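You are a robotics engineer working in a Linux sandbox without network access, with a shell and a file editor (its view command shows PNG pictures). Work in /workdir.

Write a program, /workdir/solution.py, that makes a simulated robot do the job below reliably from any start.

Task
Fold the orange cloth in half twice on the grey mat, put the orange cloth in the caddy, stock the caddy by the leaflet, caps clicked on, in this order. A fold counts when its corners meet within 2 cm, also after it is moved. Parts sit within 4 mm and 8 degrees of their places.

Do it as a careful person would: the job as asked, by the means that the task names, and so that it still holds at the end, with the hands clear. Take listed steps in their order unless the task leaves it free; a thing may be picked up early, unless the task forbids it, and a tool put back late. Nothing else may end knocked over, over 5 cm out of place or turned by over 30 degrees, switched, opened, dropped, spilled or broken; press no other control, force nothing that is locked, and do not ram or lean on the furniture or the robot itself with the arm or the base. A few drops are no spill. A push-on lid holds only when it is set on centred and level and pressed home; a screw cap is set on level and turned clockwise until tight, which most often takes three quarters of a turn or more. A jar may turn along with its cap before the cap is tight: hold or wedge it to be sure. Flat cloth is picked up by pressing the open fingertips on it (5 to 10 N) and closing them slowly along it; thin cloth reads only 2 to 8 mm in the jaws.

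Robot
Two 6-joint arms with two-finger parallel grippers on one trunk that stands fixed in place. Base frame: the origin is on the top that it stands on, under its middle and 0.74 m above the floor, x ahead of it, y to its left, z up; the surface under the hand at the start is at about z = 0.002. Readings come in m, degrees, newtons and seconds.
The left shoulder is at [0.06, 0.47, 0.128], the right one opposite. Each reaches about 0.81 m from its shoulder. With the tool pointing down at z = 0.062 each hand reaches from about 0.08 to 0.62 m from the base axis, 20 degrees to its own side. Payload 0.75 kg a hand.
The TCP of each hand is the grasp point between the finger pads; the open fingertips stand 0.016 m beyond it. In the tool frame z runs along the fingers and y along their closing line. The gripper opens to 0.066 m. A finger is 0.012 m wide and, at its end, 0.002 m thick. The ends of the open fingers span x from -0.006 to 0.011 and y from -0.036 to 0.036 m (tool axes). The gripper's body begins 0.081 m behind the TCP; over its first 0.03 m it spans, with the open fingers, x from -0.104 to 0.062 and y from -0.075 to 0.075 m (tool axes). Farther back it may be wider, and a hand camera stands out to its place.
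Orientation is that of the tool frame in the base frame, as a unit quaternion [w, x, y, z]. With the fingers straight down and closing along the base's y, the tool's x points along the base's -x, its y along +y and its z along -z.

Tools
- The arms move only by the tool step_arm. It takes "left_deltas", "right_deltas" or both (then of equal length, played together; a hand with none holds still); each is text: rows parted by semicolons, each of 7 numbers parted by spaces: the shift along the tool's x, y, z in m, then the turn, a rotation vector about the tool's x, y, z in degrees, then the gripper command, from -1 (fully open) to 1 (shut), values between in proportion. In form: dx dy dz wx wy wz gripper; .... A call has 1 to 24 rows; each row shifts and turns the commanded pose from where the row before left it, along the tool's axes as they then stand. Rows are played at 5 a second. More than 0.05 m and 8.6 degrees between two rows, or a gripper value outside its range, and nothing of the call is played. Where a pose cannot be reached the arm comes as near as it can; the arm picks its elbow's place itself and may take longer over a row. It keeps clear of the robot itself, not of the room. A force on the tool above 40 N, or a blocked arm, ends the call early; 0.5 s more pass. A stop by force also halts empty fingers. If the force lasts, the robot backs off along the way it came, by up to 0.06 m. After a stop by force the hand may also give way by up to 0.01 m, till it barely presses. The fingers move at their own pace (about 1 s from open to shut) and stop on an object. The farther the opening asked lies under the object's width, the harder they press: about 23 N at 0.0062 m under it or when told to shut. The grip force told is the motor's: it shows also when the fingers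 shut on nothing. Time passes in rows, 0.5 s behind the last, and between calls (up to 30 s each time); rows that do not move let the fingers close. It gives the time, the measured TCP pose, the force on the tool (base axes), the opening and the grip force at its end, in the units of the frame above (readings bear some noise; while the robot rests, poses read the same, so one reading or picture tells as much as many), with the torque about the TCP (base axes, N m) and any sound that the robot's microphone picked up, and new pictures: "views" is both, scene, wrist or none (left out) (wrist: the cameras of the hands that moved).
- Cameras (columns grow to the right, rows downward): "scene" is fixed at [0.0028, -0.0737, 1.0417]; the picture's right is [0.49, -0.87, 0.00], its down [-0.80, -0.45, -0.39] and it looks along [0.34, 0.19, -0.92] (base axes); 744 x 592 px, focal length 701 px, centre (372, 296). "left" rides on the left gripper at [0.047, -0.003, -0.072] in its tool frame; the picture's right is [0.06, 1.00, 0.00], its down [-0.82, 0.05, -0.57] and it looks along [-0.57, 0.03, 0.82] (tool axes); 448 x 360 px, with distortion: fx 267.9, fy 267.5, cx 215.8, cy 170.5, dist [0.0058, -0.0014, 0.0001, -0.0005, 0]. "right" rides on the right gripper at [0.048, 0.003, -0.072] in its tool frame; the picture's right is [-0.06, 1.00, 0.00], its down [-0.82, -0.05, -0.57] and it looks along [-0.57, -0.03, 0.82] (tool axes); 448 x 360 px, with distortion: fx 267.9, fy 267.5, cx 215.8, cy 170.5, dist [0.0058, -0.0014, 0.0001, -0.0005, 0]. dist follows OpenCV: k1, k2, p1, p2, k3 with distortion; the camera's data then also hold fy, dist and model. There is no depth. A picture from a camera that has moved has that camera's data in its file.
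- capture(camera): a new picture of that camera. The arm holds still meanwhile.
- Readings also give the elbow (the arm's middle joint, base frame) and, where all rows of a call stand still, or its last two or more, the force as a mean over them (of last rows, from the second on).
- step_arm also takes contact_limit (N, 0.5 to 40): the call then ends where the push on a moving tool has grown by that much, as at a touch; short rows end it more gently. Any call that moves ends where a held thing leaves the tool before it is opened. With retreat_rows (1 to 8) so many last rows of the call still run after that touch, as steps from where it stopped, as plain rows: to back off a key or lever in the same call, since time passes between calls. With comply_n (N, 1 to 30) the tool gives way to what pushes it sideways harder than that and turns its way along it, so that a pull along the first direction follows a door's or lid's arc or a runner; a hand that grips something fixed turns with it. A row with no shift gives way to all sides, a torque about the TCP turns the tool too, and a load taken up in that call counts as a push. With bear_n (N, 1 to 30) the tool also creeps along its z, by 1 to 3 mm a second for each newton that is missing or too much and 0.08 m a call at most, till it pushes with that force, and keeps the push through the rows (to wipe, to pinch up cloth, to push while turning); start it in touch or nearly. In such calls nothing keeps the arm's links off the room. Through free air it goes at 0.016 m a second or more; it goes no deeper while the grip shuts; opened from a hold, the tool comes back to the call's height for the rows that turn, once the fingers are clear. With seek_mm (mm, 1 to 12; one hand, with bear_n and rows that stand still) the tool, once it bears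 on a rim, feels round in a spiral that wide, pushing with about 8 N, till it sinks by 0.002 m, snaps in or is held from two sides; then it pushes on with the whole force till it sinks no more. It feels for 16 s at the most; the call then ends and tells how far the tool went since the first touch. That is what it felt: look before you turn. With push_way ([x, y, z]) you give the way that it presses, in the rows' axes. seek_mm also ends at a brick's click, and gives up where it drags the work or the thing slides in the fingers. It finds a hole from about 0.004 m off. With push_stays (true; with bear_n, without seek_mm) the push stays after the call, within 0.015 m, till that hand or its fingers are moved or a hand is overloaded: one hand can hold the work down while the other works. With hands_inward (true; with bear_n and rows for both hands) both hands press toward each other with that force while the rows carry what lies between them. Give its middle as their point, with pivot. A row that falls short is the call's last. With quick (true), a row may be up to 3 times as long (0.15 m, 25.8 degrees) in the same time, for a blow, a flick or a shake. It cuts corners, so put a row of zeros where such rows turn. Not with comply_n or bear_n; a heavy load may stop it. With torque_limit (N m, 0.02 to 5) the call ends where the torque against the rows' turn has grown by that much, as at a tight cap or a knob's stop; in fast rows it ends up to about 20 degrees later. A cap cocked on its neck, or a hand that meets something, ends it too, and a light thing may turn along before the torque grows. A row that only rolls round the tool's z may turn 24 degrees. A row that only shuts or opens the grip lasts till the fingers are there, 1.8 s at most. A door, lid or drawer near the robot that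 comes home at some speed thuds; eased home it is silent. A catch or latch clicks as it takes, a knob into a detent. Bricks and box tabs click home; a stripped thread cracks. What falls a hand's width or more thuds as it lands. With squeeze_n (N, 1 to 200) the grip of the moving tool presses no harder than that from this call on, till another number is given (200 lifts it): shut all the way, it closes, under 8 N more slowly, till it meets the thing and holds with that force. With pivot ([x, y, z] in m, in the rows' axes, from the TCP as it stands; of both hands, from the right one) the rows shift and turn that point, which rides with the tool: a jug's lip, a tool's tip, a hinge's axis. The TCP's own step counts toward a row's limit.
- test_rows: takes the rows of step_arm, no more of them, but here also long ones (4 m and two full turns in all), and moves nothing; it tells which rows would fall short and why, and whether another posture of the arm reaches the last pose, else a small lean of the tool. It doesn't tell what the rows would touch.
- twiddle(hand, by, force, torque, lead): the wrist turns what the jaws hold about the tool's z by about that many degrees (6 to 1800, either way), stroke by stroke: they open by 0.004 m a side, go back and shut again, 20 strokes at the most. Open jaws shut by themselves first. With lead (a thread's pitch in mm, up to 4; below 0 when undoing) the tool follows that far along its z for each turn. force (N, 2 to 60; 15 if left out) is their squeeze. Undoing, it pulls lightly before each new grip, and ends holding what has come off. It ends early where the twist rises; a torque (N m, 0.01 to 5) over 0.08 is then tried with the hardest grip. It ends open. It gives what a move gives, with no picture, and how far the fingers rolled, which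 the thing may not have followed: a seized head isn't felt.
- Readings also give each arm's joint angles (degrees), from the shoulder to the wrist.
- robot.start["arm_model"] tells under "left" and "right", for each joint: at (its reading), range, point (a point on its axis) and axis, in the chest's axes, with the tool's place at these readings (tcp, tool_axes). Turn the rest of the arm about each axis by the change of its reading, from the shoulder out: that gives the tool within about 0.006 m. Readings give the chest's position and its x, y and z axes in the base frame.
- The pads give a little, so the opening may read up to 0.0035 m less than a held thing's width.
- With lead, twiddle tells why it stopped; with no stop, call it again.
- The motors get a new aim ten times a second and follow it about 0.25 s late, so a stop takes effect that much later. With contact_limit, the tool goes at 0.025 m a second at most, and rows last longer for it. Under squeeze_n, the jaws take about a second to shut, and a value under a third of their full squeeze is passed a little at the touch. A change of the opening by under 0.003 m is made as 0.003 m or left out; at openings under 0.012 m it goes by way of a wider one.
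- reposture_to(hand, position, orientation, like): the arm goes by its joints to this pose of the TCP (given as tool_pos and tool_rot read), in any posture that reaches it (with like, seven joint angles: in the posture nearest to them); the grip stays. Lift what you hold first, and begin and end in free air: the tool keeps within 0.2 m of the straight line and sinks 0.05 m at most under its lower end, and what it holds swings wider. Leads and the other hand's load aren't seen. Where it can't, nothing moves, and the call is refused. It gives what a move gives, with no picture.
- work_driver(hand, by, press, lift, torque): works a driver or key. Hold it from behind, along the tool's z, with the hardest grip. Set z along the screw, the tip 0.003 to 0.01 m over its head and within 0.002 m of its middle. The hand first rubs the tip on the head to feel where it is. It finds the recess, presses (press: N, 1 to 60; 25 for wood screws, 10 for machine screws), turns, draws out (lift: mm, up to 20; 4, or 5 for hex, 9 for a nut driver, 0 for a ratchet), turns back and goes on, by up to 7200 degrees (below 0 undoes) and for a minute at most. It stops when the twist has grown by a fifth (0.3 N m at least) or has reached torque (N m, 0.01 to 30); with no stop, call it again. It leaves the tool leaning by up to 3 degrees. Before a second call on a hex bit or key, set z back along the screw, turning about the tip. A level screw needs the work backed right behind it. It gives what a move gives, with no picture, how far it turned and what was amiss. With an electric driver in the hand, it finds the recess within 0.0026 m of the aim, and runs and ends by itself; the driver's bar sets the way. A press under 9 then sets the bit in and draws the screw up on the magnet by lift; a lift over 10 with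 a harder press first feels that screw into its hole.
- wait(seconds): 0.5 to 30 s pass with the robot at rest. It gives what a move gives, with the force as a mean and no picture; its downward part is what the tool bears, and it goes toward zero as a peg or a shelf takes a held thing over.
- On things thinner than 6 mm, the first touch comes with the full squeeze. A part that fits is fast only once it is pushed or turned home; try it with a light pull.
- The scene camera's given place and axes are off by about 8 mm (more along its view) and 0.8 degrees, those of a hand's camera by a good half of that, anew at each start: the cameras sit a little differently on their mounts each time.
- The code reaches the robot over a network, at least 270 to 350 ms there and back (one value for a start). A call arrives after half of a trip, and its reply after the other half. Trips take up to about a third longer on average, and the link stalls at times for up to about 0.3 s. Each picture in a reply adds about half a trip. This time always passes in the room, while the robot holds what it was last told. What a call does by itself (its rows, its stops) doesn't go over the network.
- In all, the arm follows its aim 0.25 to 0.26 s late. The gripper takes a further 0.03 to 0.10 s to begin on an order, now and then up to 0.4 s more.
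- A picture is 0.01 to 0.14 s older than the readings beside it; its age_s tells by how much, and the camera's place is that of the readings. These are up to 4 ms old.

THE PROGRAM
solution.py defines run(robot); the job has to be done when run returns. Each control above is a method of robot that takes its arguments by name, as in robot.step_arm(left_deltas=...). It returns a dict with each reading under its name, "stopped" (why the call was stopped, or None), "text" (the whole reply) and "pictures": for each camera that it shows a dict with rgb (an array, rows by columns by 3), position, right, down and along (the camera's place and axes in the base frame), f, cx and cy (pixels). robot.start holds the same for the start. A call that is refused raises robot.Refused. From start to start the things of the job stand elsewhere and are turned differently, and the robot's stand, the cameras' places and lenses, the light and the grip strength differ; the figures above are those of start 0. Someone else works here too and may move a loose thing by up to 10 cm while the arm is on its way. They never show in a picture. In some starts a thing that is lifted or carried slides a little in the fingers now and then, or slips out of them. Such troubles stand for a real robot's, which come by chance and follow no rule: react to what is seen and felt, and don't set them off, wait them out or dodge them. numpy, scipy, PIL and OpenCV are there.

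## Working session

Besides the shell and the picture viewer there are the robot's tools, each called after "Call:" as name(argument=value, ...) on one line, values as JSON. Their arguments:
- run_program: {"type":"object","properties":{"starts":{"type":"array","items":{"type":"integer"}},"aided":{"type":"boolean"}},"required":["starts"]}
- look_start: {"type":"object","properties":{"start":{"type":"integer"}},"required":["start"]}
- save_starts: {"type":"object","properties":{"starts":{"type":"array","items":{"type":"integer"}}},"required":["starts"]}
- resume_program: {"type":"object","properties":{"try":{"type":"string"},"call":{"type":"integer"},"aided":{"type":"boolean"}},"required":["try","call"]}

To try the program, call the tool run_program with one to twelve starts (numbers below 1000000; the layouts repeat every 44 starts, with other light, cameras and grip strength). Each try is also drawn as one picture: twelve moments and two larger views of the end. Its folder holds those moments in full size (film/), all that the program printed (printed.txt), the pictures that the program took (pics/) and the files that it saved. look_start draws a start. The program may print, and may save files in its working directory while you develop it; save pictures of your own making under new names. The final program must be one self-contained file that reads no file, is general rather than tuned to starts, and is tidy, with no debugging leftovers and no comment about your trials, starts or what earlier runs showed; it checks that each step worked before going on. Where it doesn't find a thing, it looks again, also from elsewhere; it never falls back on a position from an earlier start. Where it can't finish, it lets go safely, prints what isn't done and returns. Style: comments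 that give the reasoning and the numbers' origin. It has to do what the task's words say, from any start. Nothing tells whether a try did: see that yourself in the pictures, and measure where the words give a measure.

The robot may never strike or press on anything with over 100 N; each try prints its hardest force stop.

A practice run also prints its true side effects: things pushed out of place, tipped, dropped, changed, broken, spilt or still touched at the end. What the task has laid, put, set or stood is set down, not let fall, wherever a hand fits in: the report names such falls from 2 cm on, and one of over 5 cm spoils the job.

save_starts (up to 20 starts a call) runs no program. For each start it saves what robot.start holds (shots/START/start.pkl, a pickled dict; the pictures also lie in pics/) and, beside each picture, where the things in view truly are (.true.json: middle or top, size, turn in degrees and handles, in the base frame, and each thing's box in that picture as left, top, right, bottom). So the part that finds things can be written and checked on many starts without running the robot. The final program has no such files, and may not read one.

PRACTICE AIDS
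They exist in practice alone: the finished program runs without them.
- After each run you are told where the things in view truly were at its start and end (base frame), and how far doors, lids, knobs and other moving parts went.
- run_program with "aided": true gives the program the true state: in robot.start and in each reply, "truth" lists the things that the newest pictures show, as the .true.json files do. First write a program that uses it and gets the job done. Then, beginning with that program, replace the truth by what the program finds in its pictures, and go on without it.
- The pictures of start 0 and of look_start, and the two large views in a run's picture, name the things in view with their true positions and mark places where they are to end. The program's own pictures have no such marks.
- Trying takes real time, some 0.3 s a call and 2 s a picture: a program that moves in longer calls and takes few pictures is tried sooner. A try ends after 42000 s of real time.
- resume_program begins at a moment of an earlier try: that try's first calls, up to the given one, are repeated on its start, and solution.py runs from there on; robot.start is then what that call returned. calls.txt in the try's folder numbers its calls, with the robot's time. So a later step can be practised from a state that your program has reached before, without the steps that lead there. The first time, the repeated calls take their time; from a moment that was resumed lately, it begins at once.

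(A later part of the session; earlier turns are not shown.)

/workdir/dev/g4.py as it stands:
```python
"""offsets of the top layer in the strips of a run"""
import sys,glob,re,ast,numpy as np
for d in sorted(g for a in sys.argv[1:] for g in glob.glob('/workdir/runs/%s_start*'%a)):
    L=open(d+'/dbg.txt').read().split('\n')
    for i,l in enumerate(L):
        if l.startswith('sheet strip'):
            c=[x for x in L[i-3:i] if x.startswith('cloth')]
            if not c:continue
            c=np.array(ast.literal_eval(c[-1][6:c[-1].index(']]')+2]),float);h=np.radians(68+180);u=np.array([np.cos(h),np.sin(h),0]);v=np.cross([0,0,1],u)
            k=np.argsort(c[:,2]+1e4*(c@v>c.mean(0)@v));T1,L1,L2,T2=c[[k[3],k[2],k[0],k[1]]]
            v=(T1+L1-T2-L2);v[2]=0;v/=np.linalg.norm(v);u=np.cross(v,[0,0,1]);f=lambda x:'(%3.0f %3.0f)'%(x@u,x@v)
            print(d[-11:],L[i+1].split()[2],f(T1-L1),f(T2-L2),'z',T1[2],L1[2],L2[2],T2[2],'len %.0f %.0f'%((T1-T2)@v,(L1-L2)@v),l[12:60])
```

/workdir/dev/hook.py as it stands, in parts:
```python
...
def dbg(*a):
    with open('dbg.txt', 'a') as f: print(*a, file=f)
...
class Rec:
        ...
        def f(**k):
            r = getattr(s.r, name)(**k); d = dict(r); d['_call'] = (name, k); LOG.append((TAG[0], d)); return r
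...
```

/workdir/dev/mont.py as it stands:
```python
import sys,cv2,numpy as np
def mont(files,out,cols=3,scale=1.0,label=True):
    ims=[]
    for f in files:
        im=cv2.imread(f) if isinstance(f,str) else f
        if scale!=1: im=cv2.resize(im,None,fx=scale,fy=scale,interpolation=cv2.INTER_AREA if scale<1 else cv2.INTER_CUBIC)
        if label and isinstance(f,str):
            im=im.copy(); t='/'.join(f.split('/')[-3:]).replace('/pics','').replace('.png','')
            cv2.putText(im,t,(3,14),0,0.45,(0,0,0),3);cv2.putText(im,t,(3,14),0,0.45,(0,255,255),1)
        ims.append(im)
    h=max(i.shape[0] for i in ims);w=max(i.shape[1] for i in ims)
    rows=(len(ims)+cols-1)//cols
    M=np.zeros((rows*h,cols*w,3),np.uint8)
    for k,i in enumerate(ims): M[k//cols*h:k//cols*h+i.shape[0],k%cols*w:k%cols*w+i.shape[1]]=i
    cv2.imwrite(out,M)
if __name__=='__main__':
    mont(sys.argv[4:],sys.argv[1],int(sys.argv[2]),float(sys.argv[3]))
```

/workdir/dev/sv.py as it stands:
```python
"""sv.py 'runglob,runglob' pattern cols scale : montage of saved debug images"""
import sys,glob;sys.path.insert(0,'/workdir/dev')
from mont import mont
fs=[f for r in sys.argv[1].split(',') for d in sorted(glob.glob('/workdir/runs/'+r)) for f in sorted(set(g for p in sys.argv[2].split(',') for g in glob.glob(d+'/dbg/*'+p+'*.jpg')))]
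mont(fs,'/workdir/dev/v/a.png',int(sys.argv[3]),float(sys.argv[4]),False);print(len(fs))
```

```bash
cd /workdir; cat > dev/f.sh <<'E'
# f.sh run : second-fold logs
for d in /workdir/runs/$1*; do echo "== ${d##*/}"; sed -n '/^rel start/,$p' $d/dbg.txt | grep -h '^rel\|^hems\|^slid\|^pinch\|^sheet\|Error' | sed 's/, / /g; s/unseen.*//; s/^rel //' | awk '/^(hems|slid \[ |slid \[-|slid \[[0-9]|pinch)/{printf "%s | ", $0; next}{print}' | sed 's/  */ /g' | cut -c1-170 | head -${2:-9}; done
E
bash dev/f.sh 065; python dev/sv.py '065_start*' T_down,T_pulled,T_Lhover,T_free 8 .35
```

```text
== 065_start0
start [[5 144 15] [2 137 12] [-2 -137 9] [7 -134 9]]
hems -2.0 -8.5 0.006 0.004 | slid [ 2. 14. 0.] [ 5. 2. -5.] | slid [[-6 138 11] [1 137 14] [-3 -138 11] [-6 -130 10]]
hems -5.2 -18.7 0.301 0.021 | pinch right 0.0031 | pulled [[12 131 9] [19 127 13] [20 -121 10] [15 -116 9]]
pinch left 0.0024 | L shut [[14 130 9] [21 127 13] [15 -119 11] [10 -114 10]]
laid [[-3 10 12] [5 4 17] [-5 -4 3] [-14 -1 4]]
sheet packet 0.278 [145 161 146 141] [6 7 23 0] MIS 23 
== 065_start1
start [[4 134 13] [-3 139 6] [3 -139 3] [10 -140 6]]
hems -1.2 -10.5 0.004 0.004 | slid [ 2. 14. 0.] [ 5. 2. -6.] | slid [[-7 129 14] [-4 139 7] [2 -139 3] [0 -133 9]]
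hems -7.7 -18.7 0.191 0.064 | pinch right 0.0031 | pulled [[17 116 14] [21 123 8] [21 -128 3] [20 -126 8]]
pinch left 0.002 | L shut [[12 115 15] [18 122 8] [22 -129 3] [22 -126 8]]
laid [[-18 -1 20] [-8 1 13] [8 -1 5] [12 -8 3]]
sheet packet 0.274 [145 162 140 137] [5 9 12 1] MIS 34 
== 065_start2
start [[9 138 3] [1 139 3] [-1 -139 14] [9 -138 18]]
hems -1.2 -23.5 0.006 0.005 | slid [ 2. 14. 0.] [ 5. 1. -9.] | slid [[-2 134 5] [1 139 3] [-6 -139 15] [-2 -133 18]]
hems -8.0 -18.2 0.293 0.051 | sheet packet 0.518 [281 144 281 140] [9 5 1 1] MIS 277 
start [[2 134 5] [5 139 3] [-5 -139 15] [-1 -133 18]]
hems -1.0 -11.5 0.332 0.048 | sheet packet 0.518 [281 143 281 140] [9 5 0 1] MIS 277 
start [[2 134 5] [5 139 3] [-5 -139 15] [-1 -133 18]]
hems -1.0 -11.5 0.310 0.056 | sheet packet 0.518 [282 144 281 140] [8 6 0 2] MIS 277 
== 065_start3
start [[3 133 3] [-1 139 3] [1 -139 3] [6 -141 7]]
hems -1.2 -11.2 0.005 0.004 | slid [ 1. 14. 0.] [ 3. 1. -6.] | slid [[-6 131 6] [-1 139 3] [1 -138 4] [-4 -135 8]]
hems -4.2 -17.2 0.194 0.028 | pinch right 0.0028 | pulled [[14 120 6] [20 125 3] [22 -126 3] [19 -126 7]]
pinch left 0.0022 | L shut [[8 119 6] [16 125 3] [20 -123 3] [16 -124 7]]
laid [[-25 -8 9] [-4 1 8] [4 -1 7] [7 -6 3]]
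sheet packet 0.273 [144 157 142 139] [4 6 8 5] MIS 32 
== 065_start5
start [[-4 139 7] [-6 139 6] [6 -139 3] [5 -139 4]]
hems -1.7 -16.2 0.006 0.005 | slid [ 2. 14. 0.] [ 4. 2. -6.] | slid [[-14 133 6] [-7 138 9] [6 -139 3] [-7 -137 5]]
hems -2.2 -17.2 0.234 0.033 | pinch right 0.0022 | pulled [[4 124 6] [10 128 9] [31 -121 3] [17 -122 5]]
pinch left 0.0087 | L shut [[6 124 6] [12 128 9] [31 -121 3] [17 -120 5]]
laid [[-21 0 9] [-4 0 12] [4 0 4] [-26 -2 3]]
sheet packet 0.286 [142 155 146 151] [7 4 4 5] MIS 29 
== 065_start6
start [[5 145 14] [-2 135 6] [2 -135 10] [6 -129 7]]
hems -1.2 -10.2 0.004 0.003 | slid [ 1. 14. 0.] [ 4. 1. -6.] | slid [[-4 140 13] [-3 132 10] [2 -134 10] [-3 -125 9]]
hems -5.7 -17.5 0.206 0.018 | pinch right 0.0023 | pulled [[18 130 16] [19 123 8] [27 -118 12] [20 -114 10]]
pinch left 0.0 | pinch left 0.0008 | pinch left 0.0 | pinch left 0.0 | L shut [[16 128 17] [18 122 9] [24 -118 10] [16 -115 9]]
laid [[46 118 17] [45 111 9] [-45 -111 10] [-52 -104 9]]
sheet packet 0.446 [257 137 232 150] [16 9 1 2] MIS 246 
== 065_start7
start [[1 137 8] [-1 139 4] [1 -139 7] [2 -139 9]]
hems -1.7 -8.2 0.007 0.006 | slid [ 2. 14. 0.] [ 4. 1. -6.] | slid [[-14 136 11] [-1 139 4] [0 -137 9] [-4 -134 5]]
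hems -2.0 -17.2 0.293 0.031 | pinch right 0.0022 | pulled [[7 125 12] [22 125 4] [20 -126 9] [14 -125 5]]
pinch left 0.0048 | L shut [[1 123 9] [21 124 4] [21 -127 8] [14 -125 5]]
laid [[-37 4 11] [3 3 7] [-3 -3 3] [-12 -10 3]]
sheet packet 0.284 [157 159 132 150] [7 16 1 7] MIS 40 
== 065_start8
start [[3 136 3] [-1 137 6] [1 -137 10] [8 -139 14]]
hems -2.0 -27.0 0.004 0.004 | slid [ 2. 14. 0.] [ 4. 3. -7.] | slid [[-12 134 5] [-2 137 7] [1 -136 12] [-3 -129 16]]
hems -6.7 -20.2 0.215 0.015 | pinch right 0.0032 | pulled [[10 123 5] [22 124 7] [22 -123 7] [20 -120 13]]
pinch left 0.0124 | L shut [[12 122 5] [22 123 7] [22 -124 7] [21 -119 13]]
laid [[42 115 5] [52 110 7] [-52 -110 10] [-51 -105 15]]
sheet packet 0.457 [253 148 243 140] [10 11 0 0] MIS 243 
31
```

View /workdir/dev/v/a.png

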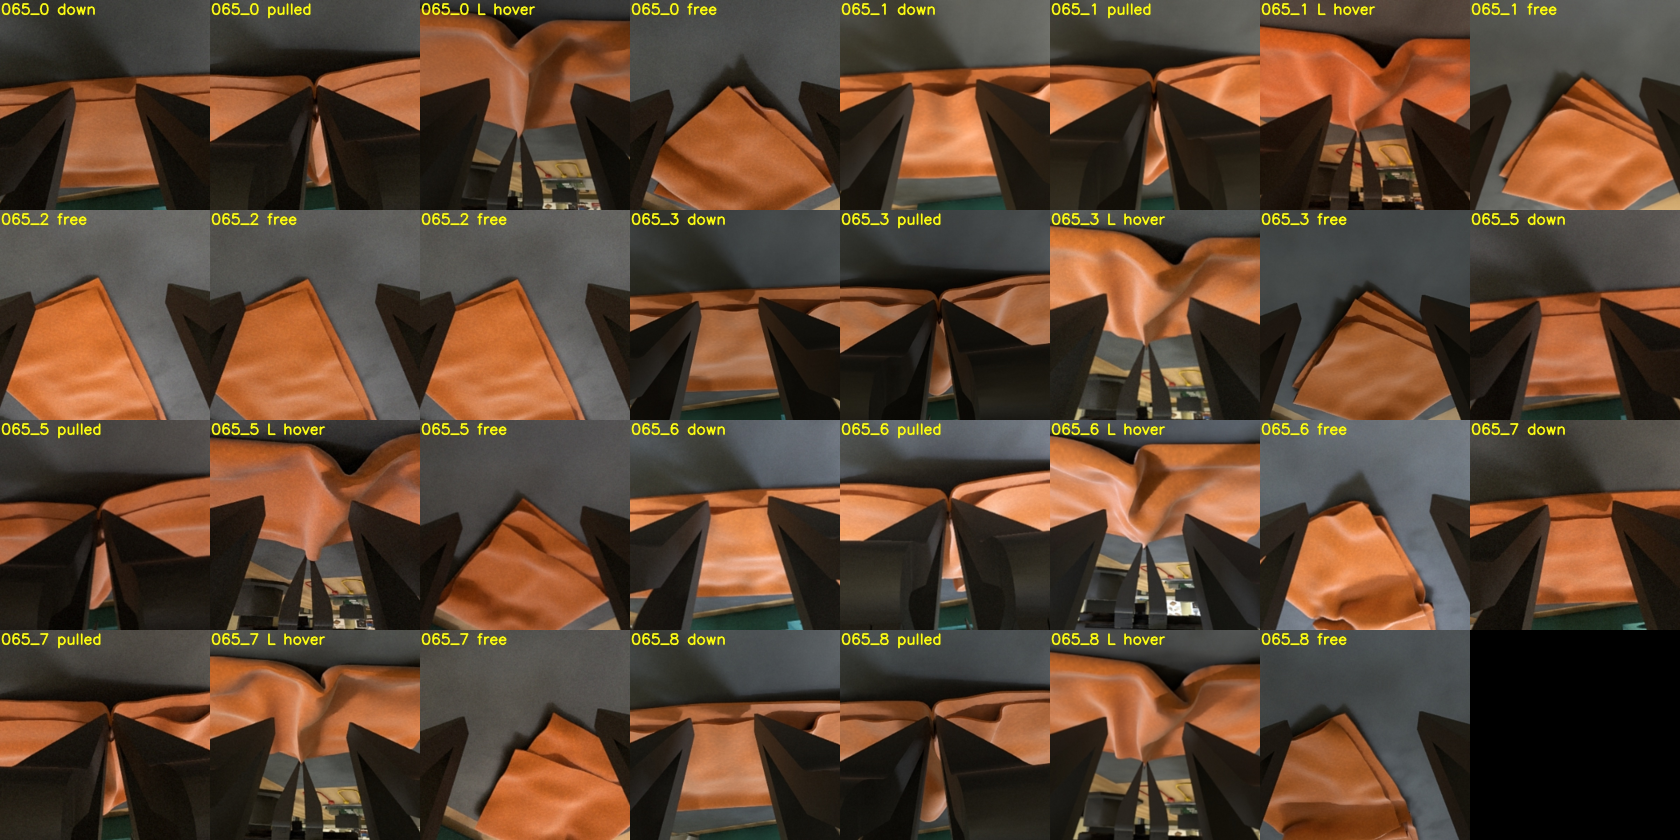

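```bash
cd /workdir; python dev/g4.py 026 027 028 029 030 2>&1 | cut -c1-75 | head -40; ls runs | sed -n '/^026/,/^032/p' | tr '\n' ' '; grep -l "MARGIN" dev/*.py runs/02[6-9]*/*.py runs/030*/*.py 2>/dev/null | head; ls runs/030*| head -12
```

```text
/027_start1 92 (-10   3) ( -6   5) z 6.0 3.0 3.0 10.0 len 276 278 0.522 [14
027_start13 98 (-13   0) (  6  -1) z 4.0 3.0 4.0 4.0 len 278 277 0.520 [143
/027_start4 87 (  3   9) ( -8  13) z 8.0 5.0 3.0 7.0 len 274 278 0.525 [137
026_start3 027_start0 027_start1 027_start13 027_start14 027_start2 027_start4 027_start6 027_start7 028_start5 029_start5 030_start5 031_start1 031_start13 031_start14 031_start2 031_start4 031_start6 032_start4 dev/cl3.py
dev/x26.py
runs/026_start3/solution.py
runs/027_start0/solution.py
runs/027_start1/solution.py
runs/027_start13/solution.py
runs/027_start14/solution.py
runs/027_start2/solution.py
runs/027_start4/solution.py
runs/027_start6/solution.py
calls.txt
dbg
dbg.txt
film
film.png
log.pkl
pics
printed.txt
solution.py
state_packet_120.pkl
state_packet_94.pkl
```

```bash
cd /workdir; grep -n "MARGIN\|ROLL" runs/027_start1/solution.py | cut -c1-190; grep -h "sheet packet\|sheet strip" runs/027*/dbg.txt | cut -c1-90; python dev/g4.py 065 | cut -c1-75; python dev/sv.py '065_start*' T_end 8 .35
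```

```text
1364:MARGIN = 0.010
1610:    """The far half, which ends up below, is made longer by the MARGIN, for the second fold's pinch.
1615:    points = {side: (frame[near] + frame[far]) / 2 - unit(frame[far] - frame[near]) * MARGIN / 2
1647:    sides, gaps = flaws(sheet, STRIP_WAY, (SIDE + MARGIN) / 2, SIDE)
1652:    sides, gaps = flaws(sheet, way, SIDE / 2, (SIDE + MARGIN) / 2)
sheet strip 0.522 [142, 288, 140, 279] [2, 2, 6, 1] MIS 10 unseen 38
sheet packet 0.220 [164, 110, 172, 109] [2, 6, 22, 5] MIS 95 unseen 0
sheet strip 0.520 [143, 284, 137, 285] [2, 3, 5, 1] MIS 12 unseen 0
sheet packet 0.272 [196, 74, 191, 173] [6, 0, 14, 37] MIS 215 unseen 73
sheet strip 0.525 [137, 294, 144, 282] [4, 4, 10, 4] MIS 15 unseen 0
/065_start0 144 (  3   7) ( -9  -5) z 15.0 12.0 9.0 9.0 len 282 271 0.535 [
/065_start1 99 (  8  -6) (  7  -1) z 13.0 6.0 3.0 6.0 len 275 280 0.536 [14
/065_start2 103 ( -8   1) ( 10   1) z 3.0 3.0 14.0 18.0 len 276 276 0.535 [
/065_start3 78 ( -5   7) (  5  -1) z 3.0 3.0 3.0 7.0 len 280 272 0.528 [142
/065_start5 116 (  2  -0) ( -1  -0) z 7.0 6.0 3.0 4.0 len 278 278 0.527 [14
/065_start6 120 (  7   9) ( -4  -6) z 14.0 6.0 7.0 10.0 len 280 265 0.535 [
/065_start7 118 (  2  -1) (  1  -1) z 8.0 4.0 7.0 9.0 len 277 278 0.517 [13
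/065_start8 80 ( -5   1) (  6  -2) z 6.0 3.0 10.0 14.0 len 277 274 0.533 [1
20
```

View /workdir/dev/v/a.png

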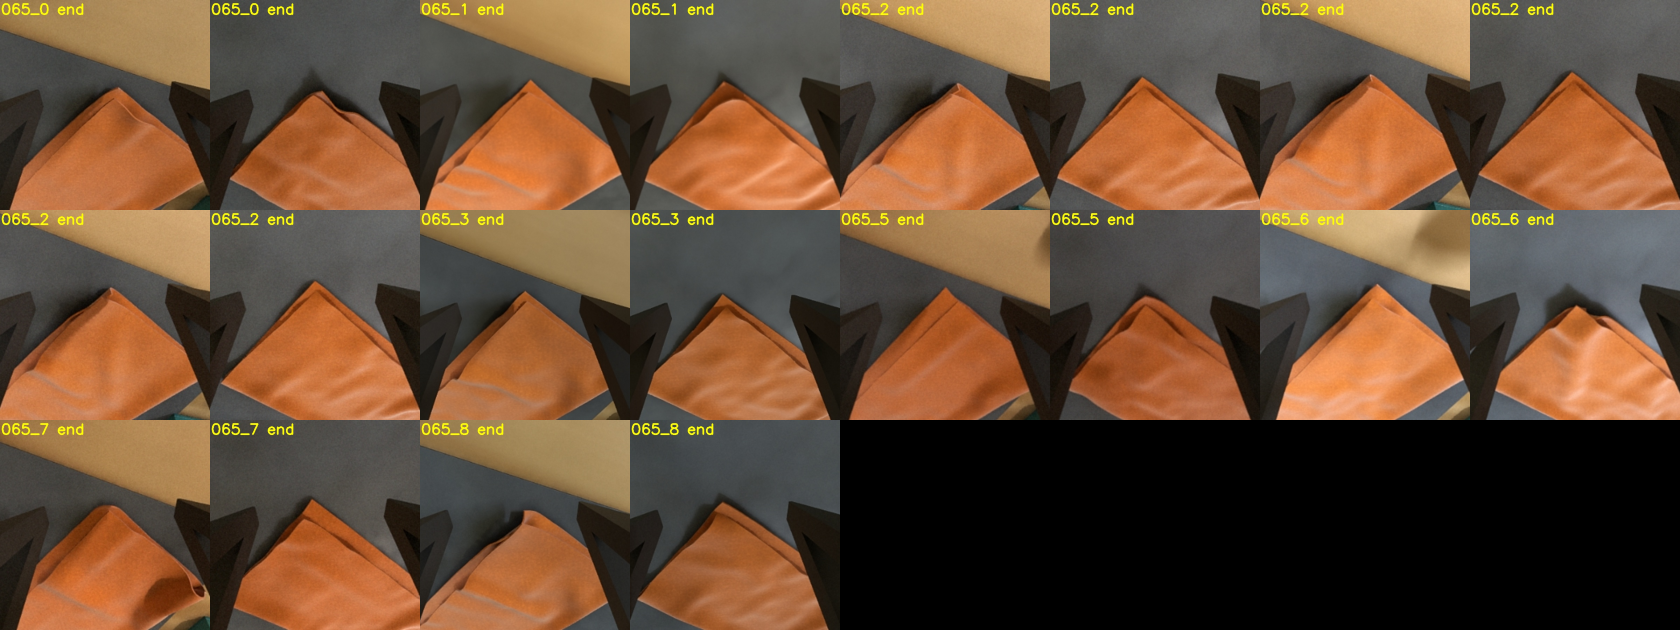

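```bash
cd /workdir; grep "^plan" runs/065_start2/dbg.txt | tail -2 | cut -c1-330; for s in 0 1 3 5; do grep "^plan" runs/065_start$s/dbg.txt | tail -1 | cut -c1-330; done; cat dev/fake.py | head -40; grep -n "class View" -A28 src/b_view.py | grep -n "def \|self\.[a-z_]* =" 
```

```text
plan [{'l': [277, 18, 0, 0, 0], 'r': [266, -236, 0, 0, 0]}]
plan [{'l': [369, 15, -92, 10, 0], 'r': [358, -246, 88, 0, 0]}, {'l': [369, 15, -92, 20, 0], 'r': [358, -246, 88, 0, 0]}, {'l': [174, -151, -22, 20, -30], 'r': [415, -249, 158, 0, 0]}, {'l': [202, -82, -22, 10, -15], 'r': [443, -179, 158, 0, 0]}, {'l': [240, 13, -22, 0, 0], 'r': [481, -85, 158, 0, -15]}, {'l': [244, 24, -22, 0, 
plan [{'l': [364, -53, -113, 30, 0], 'r': [314, -173, 67, 20, 0]}, {'l': [364, -53, -113, 30, 15], 'r': [314, -173, 67, 20, 0]}, {'l': [445, -12, -88, 30, 15], 'r': [450, -142, 92, 20, 0]}, {'l': [351, -16, -88, 30, 15], 'r': [355, -145, 92, 20, 0]}, {'l': [249, -19, -88, 10, 30], 'r': [253, -149, 92, 10, 15]}, {'l': [237, -20, 
plan [{'l': [371, -35, -113, 30, 0], 'r': [321, -155, 67, 20, 0]}, {'l': [371, -35, -113, 30, 15], 'r': [321, -155, 67, 20, 0]}, {'l': [448, 7, -88, 35, 15], 'r': [453, -122, 92, 20, 0]}, {'l': [353, 4, -88, 35, 15], 'r': [358, -126, 92, 15, 0]}, {'l': [251, 0, -88, 35, 0], 'r': [256, -129, 92, 15, 0]}, {'l': [239, 0, -88, 35, 0
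plan [{'l': [369, -32, -112, 30, 0], 'r': [321, -153, 68, 20, 0]}, {'l': [369, -32, -112, 30, 15], 'r': [321, -153, 68, 20, 0]}, {'l': [450, 7, -88, 30, 15], 'r': [454, -123, 92, 20, 0]}, {'l': [355, 4, -88, 30, 15], 'r': [359, -126, 92, 20, 0]}, {'l': [253, 1, -88, 30, 15], 'r': [257, -130, 92, 20, 0]}, {'l': [241, 0, -88, 30, 
plan [{'l': [371, -63, -113, 30, 0], 'r': [320, -185, 67, 20, 0]}, {'l': [371, -63, -113, 35, 15], 'r': [320, -185, 67, 15, 0]}, {'l': [449, -16, -88, 35, 15], 'r': [453, -148, 92, 15, 0]}, {'l': [354, -20, -88, 35, 15], 'r': [358, -151, 92, 15, 0]}, {'l': [252, -23, -88, 30, 15], 'r': [256, -155, 92, 20, 0]}, {'l': [240, -24, -
"""a robot that only adds up its rows, for catching exceptions"""
import sys;sys.path.insert(0,'/workdir/dev')
from replay import *
class Fake:
    Refused=Exception
    def __init__(s,reply):
        s.start=dict(reply);s.start['pictures']={};s.r=dict(s.start);s.n=0;s.pose={k:read_pose(reply,k) for k in SHOULDER}
    def step_arm(s,**k):
        r=dict(s.r);s.n+=1
        for side in SHOULDER:
            if side+'_deltas' not in k:continue
            p,R=s.pose[side];rows=k[side+'_deltas'].split(';');assert len(rows)<=24
            for row in rows:
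                v=np.array(row.split(),float);assert norm(v[:3])<=.05 and norm(v[3:6])<=8.6,v
                p=p+R@v[:3];R=R@rot(v[3:6]);q=inverse(side,p,R)
                if not reachable(side,p,R,0):print('unreachable',side,p,q)
            s.pose[side]=p,R;r[side+'_tool_pos']=p;r[side+'_tool_rot']=np.roll(Rotation.from_matrix(R).as_quat(),1)
            r[side+'_opening']=max(.002,(1-v[6])/2*.066);r[side+'_grasp_force']=20.
        r['stopped']=None;r['text']='';r['time_s']+=len(rows)*.2+.8;s.r=r;return r
    def capture(s,**k):return {'pictures':{}}
def state(run,name):
    f=sorted(glob.glob(rundir(run)+f'/state_{name}*.pkl'),key=lambda f:int(f[:-4].split('_')[-1]))[0];k,wd,a,e=pickle.load(open(f,'rb'));w=World();vars(w).update(wd);return w,int(f[:-4].split('_')[-1])
def sheet_at(run,name,log=None,n=3):
    w,i=state(run,name);log=log or load(run);off=0
    l=open(rundir(run)+'/dbg.txt').readline().split()
    if l[0]=='resumed':off=int(l[1][:-4].split('_')[-1])
    vs=[View(r,'right',w) for t,r in log[:i-off+1] if 'right' in r.get('pictures',{})][-n:]
    w.adjust(vs,('mat','caddy'),CLOSE,keep=False);return Sheet.seen_in(vs,np.array([.37,-.12,0])),w,log[i-off][1]
import glob
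4:92-    def __init__(self, reply, side, world):
6:94-        self.side, self.world, self.rgb = side, world, picture["rgb"]
7:95-        self.shape = self.rgb.shape[:2]
8:96-        self.opening = reply[side + "_opening"]
10:98-        self.joints = inverse(side, p, R)
12:100-        self.given_mount = R.T @ (picture["position"] - p), R.T @ axes
13:101-        self.given_focal = np.array([picture["f"], picture.get("fy", picture["f"])])
14:102-        self.centre = np.array([picture["cx"], picture["cy"]]) - 0.5
15:103-        self.radial = picture.get("dist", [0.0])[0]
16:104-        self.play = np.zeros(6)     # what the arm's model misses in this one posture
17:105-        self.covered = np.zeros(self.shape, bool)   # by parts, which hide the caddy's edges
18:106-        self.smooth = cv2.GaussianBlur(self.rgb.astype(np.float32), (0, 0), 0.7) + 4
23:111-    def balance(self):
28:116-        self.light = np.log(level)
29:117-        self.red, self.blue = np.log(red / green), np.log(blue / green)
```

```bash
cd /workdir && wc -l src/*.py dev/*.py | tail -60 && cat src/g_fold.py
```

```text
    31 dev/fr3.py
    12 dev/g1.py
    30 dev/g2.py
    15 dev/g3.py
    12 dev/g4.py
    26 dev/h1.py
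   152 dev/hook.py
    22 dev/k1.py
  2341 dev/lib.py
    25 dev/logv.py
    17 dev/mont.py
    15 dev/mv.py
    28 dev/p1.py
     5 dev/p2.py
    16 dev/p3.py
    14 dev/p4.py
     9 dev/p5.py
    84 dev/pa1.py
    10 dev/pv.py
     9 dev/q1.py
     8 dev/q2.py
    44 dev/replay.py
     5 dev/sv.py
    28 dev/t1.py
     8 dev/t2.py
     4 dev/t3.py
    22 dev/t4.py
    11 dev/t5.py
     4 dev/t6.py
    11 dev/t7.py
    25 dev/top.py
    16 dev/x1.py
    54 dev/x10.py
     4 dev/x11.py
     7 dev/x12.py
    18 dev/x13.py
     4 dev/x14.py
     5 dev/x15.py
     4 dev/x16.py
    26 dev/x17.py
    22 dev/x18.py
    23 dev/x19.py
    16 dev/x2.py
     4 dev/x20.py
     4 dev/x21.py
    10 dev/x22.py
    27 dev/x23.py
     4 dev/x24.py
    43 dev/x25.py
    49 dev/x26.py
    22 dev/x27.py
    12 dev/x28.py
    17 dev/x3.py
    15 dev/x4.py
    24 dev/x5.py
    12 dev/x6.py
    24 dev/x7.py
     8 dev/x8.py
     7 dev/x9.py
  6516 total
# ---------------------------------------------------------------------------------------------
# Spreading and folding
# ---------------------------------------------------------------------------------------------

def spread(arms, room, sheet, handled):
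    """Hang the cloth by two neighbouring corners and lay it out, so that it trails as it lay.

    Gives the way that it was laid, 1 for ahead and -1 for back, or 0 if no such corners are in reach.
    handled: where the last tries pinched it or left its held corners; others are tried first.
    """
    options = []
    for doubt, ends in sheet.hems():
        for (left, right), way in zip(itertools.permutations(ends), (-1, 1)):
            turn = abs(wrap(heading(left[0] - right[0]) - 90))
            again = [sum(norm(corner - p) < 0.03 for p in handled) for corner, _, _ in ends]
            if turn < 100:
                options.append((doubt + turn / 10 + 30 * sum(again) + 150 * min(again), way, {"left": left, "right": right}))
    for doubt, way, corners in sorted((option for option in options if option[0] < 330), key=lambda option: option[0])[:6]:
        # The hem is held a little taut, and laid 0.02 beyond its place, which the tug takes back.
        ends = {side: work_place(room.world) + [way * (SIDE / 2 + 0.02), sign * (SIDE / 2 - 0.007), 0]
                for side, sign in zip(SHOULDER, (1, -1))}
        choices = {side: corner_choices(at_height(p, CLOTH_Z), along, across) for side, (p, along, across) in corners.items()}
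        turns = {side: wrap(along - corners[side][1]) for side, along in zip(SHOULDER, (-90, 90))}
        plan = plan_laying(room, choices, PINCH, ends, turns, 90 - 90 * way, glide(SIDE - 0.03, 0.04))
        if plan:
            dbg_pair(doubt, corners, way)  #DBG
            if take(arms, sheet, plan[0], PINCH):
                lay(arms, plan, 0.034)
                handled[:] = ends.values()
            else:
                handled += [corner for corner, _, _ in corners.values()]
            return way
    return 0


def toss(arms, room, sheet, count):
    """Hang the cloth by one point and draw it out over the mat, which turns other corners up."""
    place = work_place(room.world)
    points = [sheet.rim[k] + toward(inward) * 0.03 for _, k, inward in sheet.peaks()[:4]] + [sheet.middle]
    for way, p, side in itertools.product(np.roll([-60, 70, -90, 40], -count), points, ("right", "left")):
        choices = [(0, at_height(p, CLOTH_Z), (yaw, lean, 0)) for yaw in range(-180, 180, 20) for lean in LEANS]
        plan = plan_laying(room, {side: choices}, PINCH, {side: place + toward(way) * 0.13}, {side: 0}, way, glide(0.28, 0))
        if plan:
            dbg("## toss", side)  #DBG
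            if take(arms, sheet, plan[0], PINCH):
                lay(arms, plan, 0.034)
            return
    raise Trouble("the cloth lies out of reach")


def tug(arms, room, sheet, way):
    """Draw the cloth by two corners ahead (way 1) or back (-1); that unrolls the hem which trails.

    Shut fingertips do it by friction, as a pinch would roll another hem. They also go apart as far
    as the corners are short of the cloth's width. Says whether the corners are in reach.
    """
    frame = sheet.frame(0)
    outward = {"left": 90 - 45 * way, "right": 45 * way - 90}
    corners = {side: sheet.nearest(frame[k] + toward(outward[side]) * 0.02)
               for side, k in zip(SHOULDER, (0, 3) if way > 0 else (1, 2))}
    across = corners["left"] - corners["right"]
    apart = unit(across) * np.clip(SIDE + 0.001 - norm(across), 0, 0.03) / 2
    stance = best_stance(room, {side: [(0, at_height(p - toward(outward[side]) * 0.016, CLOTH_Z), (yaw, lean, 0))
                                       for yaw in range(0, 360, 20) for lean in LEANS]
                                for side, p in corners.items()}, 0, (0, 0.05))
    dbg_plan([stance])  #DBG
    if stance and come_down(arms, sheet, stance, 0):
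        tracks = arms.track({side: [shifted(arms, side, toward(0) * way * 0.05 + apart * sign)]
                             for side, sign in zip(SHOULDER, (1, -1))}, 0.008)
        arms.play({side: [(arms.joints(side), 0)] * 4 + track + track[-1:] for side, track in tracks.items()}, bear_n=4)
        rise(arms, stance)
    return bool(stance)


def plan_fold(room, choices, middle, way, drag):
    """Both ends of the crease to be are pinched, so that the cloth hangs doubled, and it is laid down so.

    The crease ends up through middle, facing that way.
    """
    line = choices["left"][0][1] - choices["right"][0][1]
    turn = wrap(way + 90 - heading(line), 180)
    ends = {side: middle + sign * rot_z(turn) @ line / 2 for side, sign in zip(SHOULDER, (1, -1))}
    return plan_laying(room, choices, PINCH, ends, dict.fromkeys(SHOULDER, turn), way, glide(SIDE / 2, drag))


def fold_first(arms, room, sheet):
    frame = sheet.frame(0)
    points = {side: (frame[near] + frame[far]) / 2
              for side, near, far in (("left", 1, 0), ("right", 2, 3))}
    choices = {}
    for side, other in itertools.permutations(points):
        inward = heading(points[other] - points[side])
        edge = sheet.edge(points[side] + toward(inward) * 0.05, inward + 180)
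        choices[side] = edge_choices(at_height(edge, CLOTH_Z), inward)
    plan = plan_fold(room, choices, work_place(room.world) + [0.03, 0.1, 0], STRIP_WAY, 0.05)
    if plan and take(arms, sheet, plan[0], PINCH, at_hems=True):
        lay(arms, plan)


def bare_hem(arms, hem, crease, inward):
    """Slide the strip's upper layer back till the lower one shows 0.01 wide. Gives its hem, or None.

    The upper layer mostly overhangs by about 0.007. It is also slid a little toward the end that
    will lie at the bottom, where it has the longest way round the second crease.
    """
    for attempt in range(4):
        arms.jaws["right"] = PINCH
        travel(arms, raised({"right": (hem + toward(inward) * 0.01, (inward, 20, 0))}, 0.045), look=True)
        outline, upper = hems_in(arms.view("right"), hem, inward + 180)
        if outline - upper > 0.008:
            return hem - toward(inward) * outline
        back = 0.011 - outline + upper if outline > upper else 0.007 if attempt else 0.014
        stance = {"right": (crease + toward(inward) * -0.035, (inward, 10, 0))}
        arms.jaws["right"] = FULL_OPENING
        travel(arms, raised(stance, 0.04))
        lower(arms, stance, 0.007)
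        slide(arms, "right", toward(inward) * back + toward(inward + 90) * 0.004 * (attempt == 0))
        dbg_rel(arms, "slid")  #DBG
    return None


def fold_second(arms, room, sheet):
    """A pinch takes only the layer on top, so the open side is held by the lower layer's bared hem.

    Drawn outward, that pleat runs across the strip, and the upper layer rides on it. The left hand
    takes its end by the very edge; further in it would gather more of the upper layer than of the lower.
    """
    frame = sheet.frame(STRIP_WAY)
    open_side, closed_side = (frame[1] + frame[2]) / 2, (frame[0] + frame[3]) / 2
    inward = heading(closed_side - open_side)
    hem, crease = (at_height(sheet.edge(p - toward(way) * 0.05, way), CLOTH_Z)
                   for p, way in ((open_side, inward + 180), (closed_side, inward)))
    dbg_rel(arms, "start", inward)  #DBG
    hem = bare_hem(arms, hem, crease, inward)
    if hem is None:
        return
    dbg_ends(arms, frame[1:3], [inward - 45, inward + 45], "end")  #DBG
    draw = toward(inward) * -0.025
    choices = {"left": margin_choices(crease + draw, inward + 180, -0.004, range(15, 50, 5)),
               "right": margin_choices(hem + draw, inward, 0.003, (20,))}
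    plan = plan_fold(room, choices, work_place(room.world) + [-0.1, 0.06, 0], PACKET_WAY, 0.07)
    if not plan:
        return
    left, right = ({side: plan[0][side]} for side in SHOULDER)
    before = {side: (tip - draw, angles) for side, (tip, angles) in plan[0].items()}
    arms.jaws.update(left=0.04, right=PINCH)
    travel(arms, raised(before, 0.05))
    lower(arms, {"right": before["right"]}, 0.003)
    dbg_snap(arms, "down")  #DBG
    if pinch(arms, "right", before["right"], inward, 0.003, 1):
        arms.move_all(one_step(raised({"right": before["right"]}, 0.012)), tied=True)
        arms.move_all(one_step(raised(right, 0.025)), step=0.006, rest=1, tied=True)
        dbg_snap(arms, "pulled"); dbg_rel(arms, "pulled")  #DBG
        arms.move_all(one_step(raised(left, 0.05)), look=True)
        dbg_snap(arms, "L hover", "left")  #DBG
        lower(arms, left, 0.005)
        pinch(arms, "left", left["left"], inward + 180, 0.005, 4)
        dbg_rel(arms, "L shut")  #DBG
    if lift(arms, plan[0]):
        lay(arms, plan)
    dbg_rel(arms, "laid", PACKET_WAY - 90)  #DBG


def flaws(sheet, way, length, width):
    """How far the sides are off a rectangle's, and how far its corners lie off the outline."""
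    sides, gaps = sheet.shape(way)
    return sides - [length, width, length, width], gaps


def is_flat(sheet):
    sides, gaps = flaws(sheet, 0, SIDE, SIDE)
    return sheet.area > 0.98 and np.abs(sides - 0.002).max() < 0.007 and gaps.max() < 0.008


def is_strip(sheet):
    sides, gaps = flaws(sheet, STRIP_WAY, SIDE / 2 + 0.003, SIDE)
    return 0.48 < sheet.area < 0.57 and np.abs(sides - [0, 0.004, 0, 0.004]).max() < 0.018 and gaps.max() < 0.017


def is_packet(sheet):
    sides, gaps = flaws(sheet, PACKET_WAY, SIDE / 2, SIDE / 2)
    return 0.23 < sheet.area < 0.3 and np.abs(sides).max() < 0.014 and gaps.max() < 0.014


def flatten(arms, room, count):
    """Spread and tug the cloth till it lies flat and square. Gives it as it then lies."""
    way, areas, handled = 0, [], []
    for _ in range(14):
        sheet = look_at_cloth(arms)
        dbg_look(arms, sheet, 0)  #DBG
        if is_flat(sheet):
            return sheet
        # Tugs go to and fro, the first against the way it was laid, as long as two of them gain anything.
        areas.append(sheet.area)
        if way and sheet.area > 0.86 and (len(areas) < 4 or len(areas) < 6 and areas[-1] > areas[-3] + 0.015):
            way = -way
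            if tug(arms, room, sheet, way):
                continue
        way, areas = spread(arms, room, sheet, handled), []
        if not way:
            toss(arms, room, sheet, next(count))
    raise Trouble("the cloth could not be spread")


def is_stowed(sheet, world):
    """Whether it lies within the tray's walls, still about a quarter of the cloth in size."""
    beyond = np.abs(world.own("caddy", sheet.rim) - TRAY_MIDDLE)[:, :2] - TRAY_HALF
    dbg("beyond", beyond.max(0))  #DBG
    return beyond.max() < 0.01 and 0.19 < sheet.area < 0.31


def stow(arms, room, sheet):
    """Carry the packet by the corner where both creases meet, and lay it along a diagonal of the tray.

    The fingers close on that corner from outside, so no layer is dragged over another, and the
    four free corners all hang straight below it.
    """
    _, free, _, closed = sheet.frame(PACKET_WAY)
    diagonal, inset = heading(closed - free), 0.024
    length = norm(closed - free) - inset
    choices = [(abs(off), at_height(closed - toward(diagonal) * inset, MAT_TOP), (diagonal + flip + off, lean, 0))
               for flip in (0, 180) for off in (0, -10, 10) for lean in LEANS]
    first = wrap(heading(room.world.pose("caddy")[1][:, 0]) + 45 - diagonal, 90)
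    for turn in sorted(first + np.array([-90, 0, 90]), key=abs):
        end = room.world.point("caddy", TRAY_MIDDLE) + toward(diagonal + turn) * (length - 0.103)
        stops = [(length + 0.015, length + 0.07)] + glide(length, 0.015)
        plan = plan_laying(room, {"left": choices}, WEDGE, {"left": end}, {"left": turn}, diagonal + turn, stops)
        if plan:
            travel(arms, {"right": PARKED["right"]})
            if take(arms, sheet, plan[0], WEDGE, MAT_TOP):
                lay(arms, plan)
            return


def fold_and_stow(arms, room):
    """Each step starts from what a look finds; after a poor one the cloth is spread out again."""
    count = itertools.count()
    for _ in range(1):
        sheet = flatten(arms, room, count)
        for lies_ready, step in ((is_flat, fold_first), (is_strip, fold_second), (is_packet, stow)):
            for _ in range(3):
                if lies_ready(sheet):
                    step(arms, room, sheet)
                    sheet = look_at_cloth(arms, step is stow)
                    dbg_look(arms, sheet, [fold_first, fold_second, stow].index(step) + 1)  #DBG
                    if step is fold_second: dbg_ends(arms, sheet.frame(PACKET_WAY)[1:2], [PACKET_WAY - 45], 'free')  #DBG
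                    if step is stow and is_stowed(sheet, room.world):
                        return
        break  #DBG
        toss(arms, room, sheet, next(count))
    raise Trouble("the cloth is not folded and in the caddy")
```

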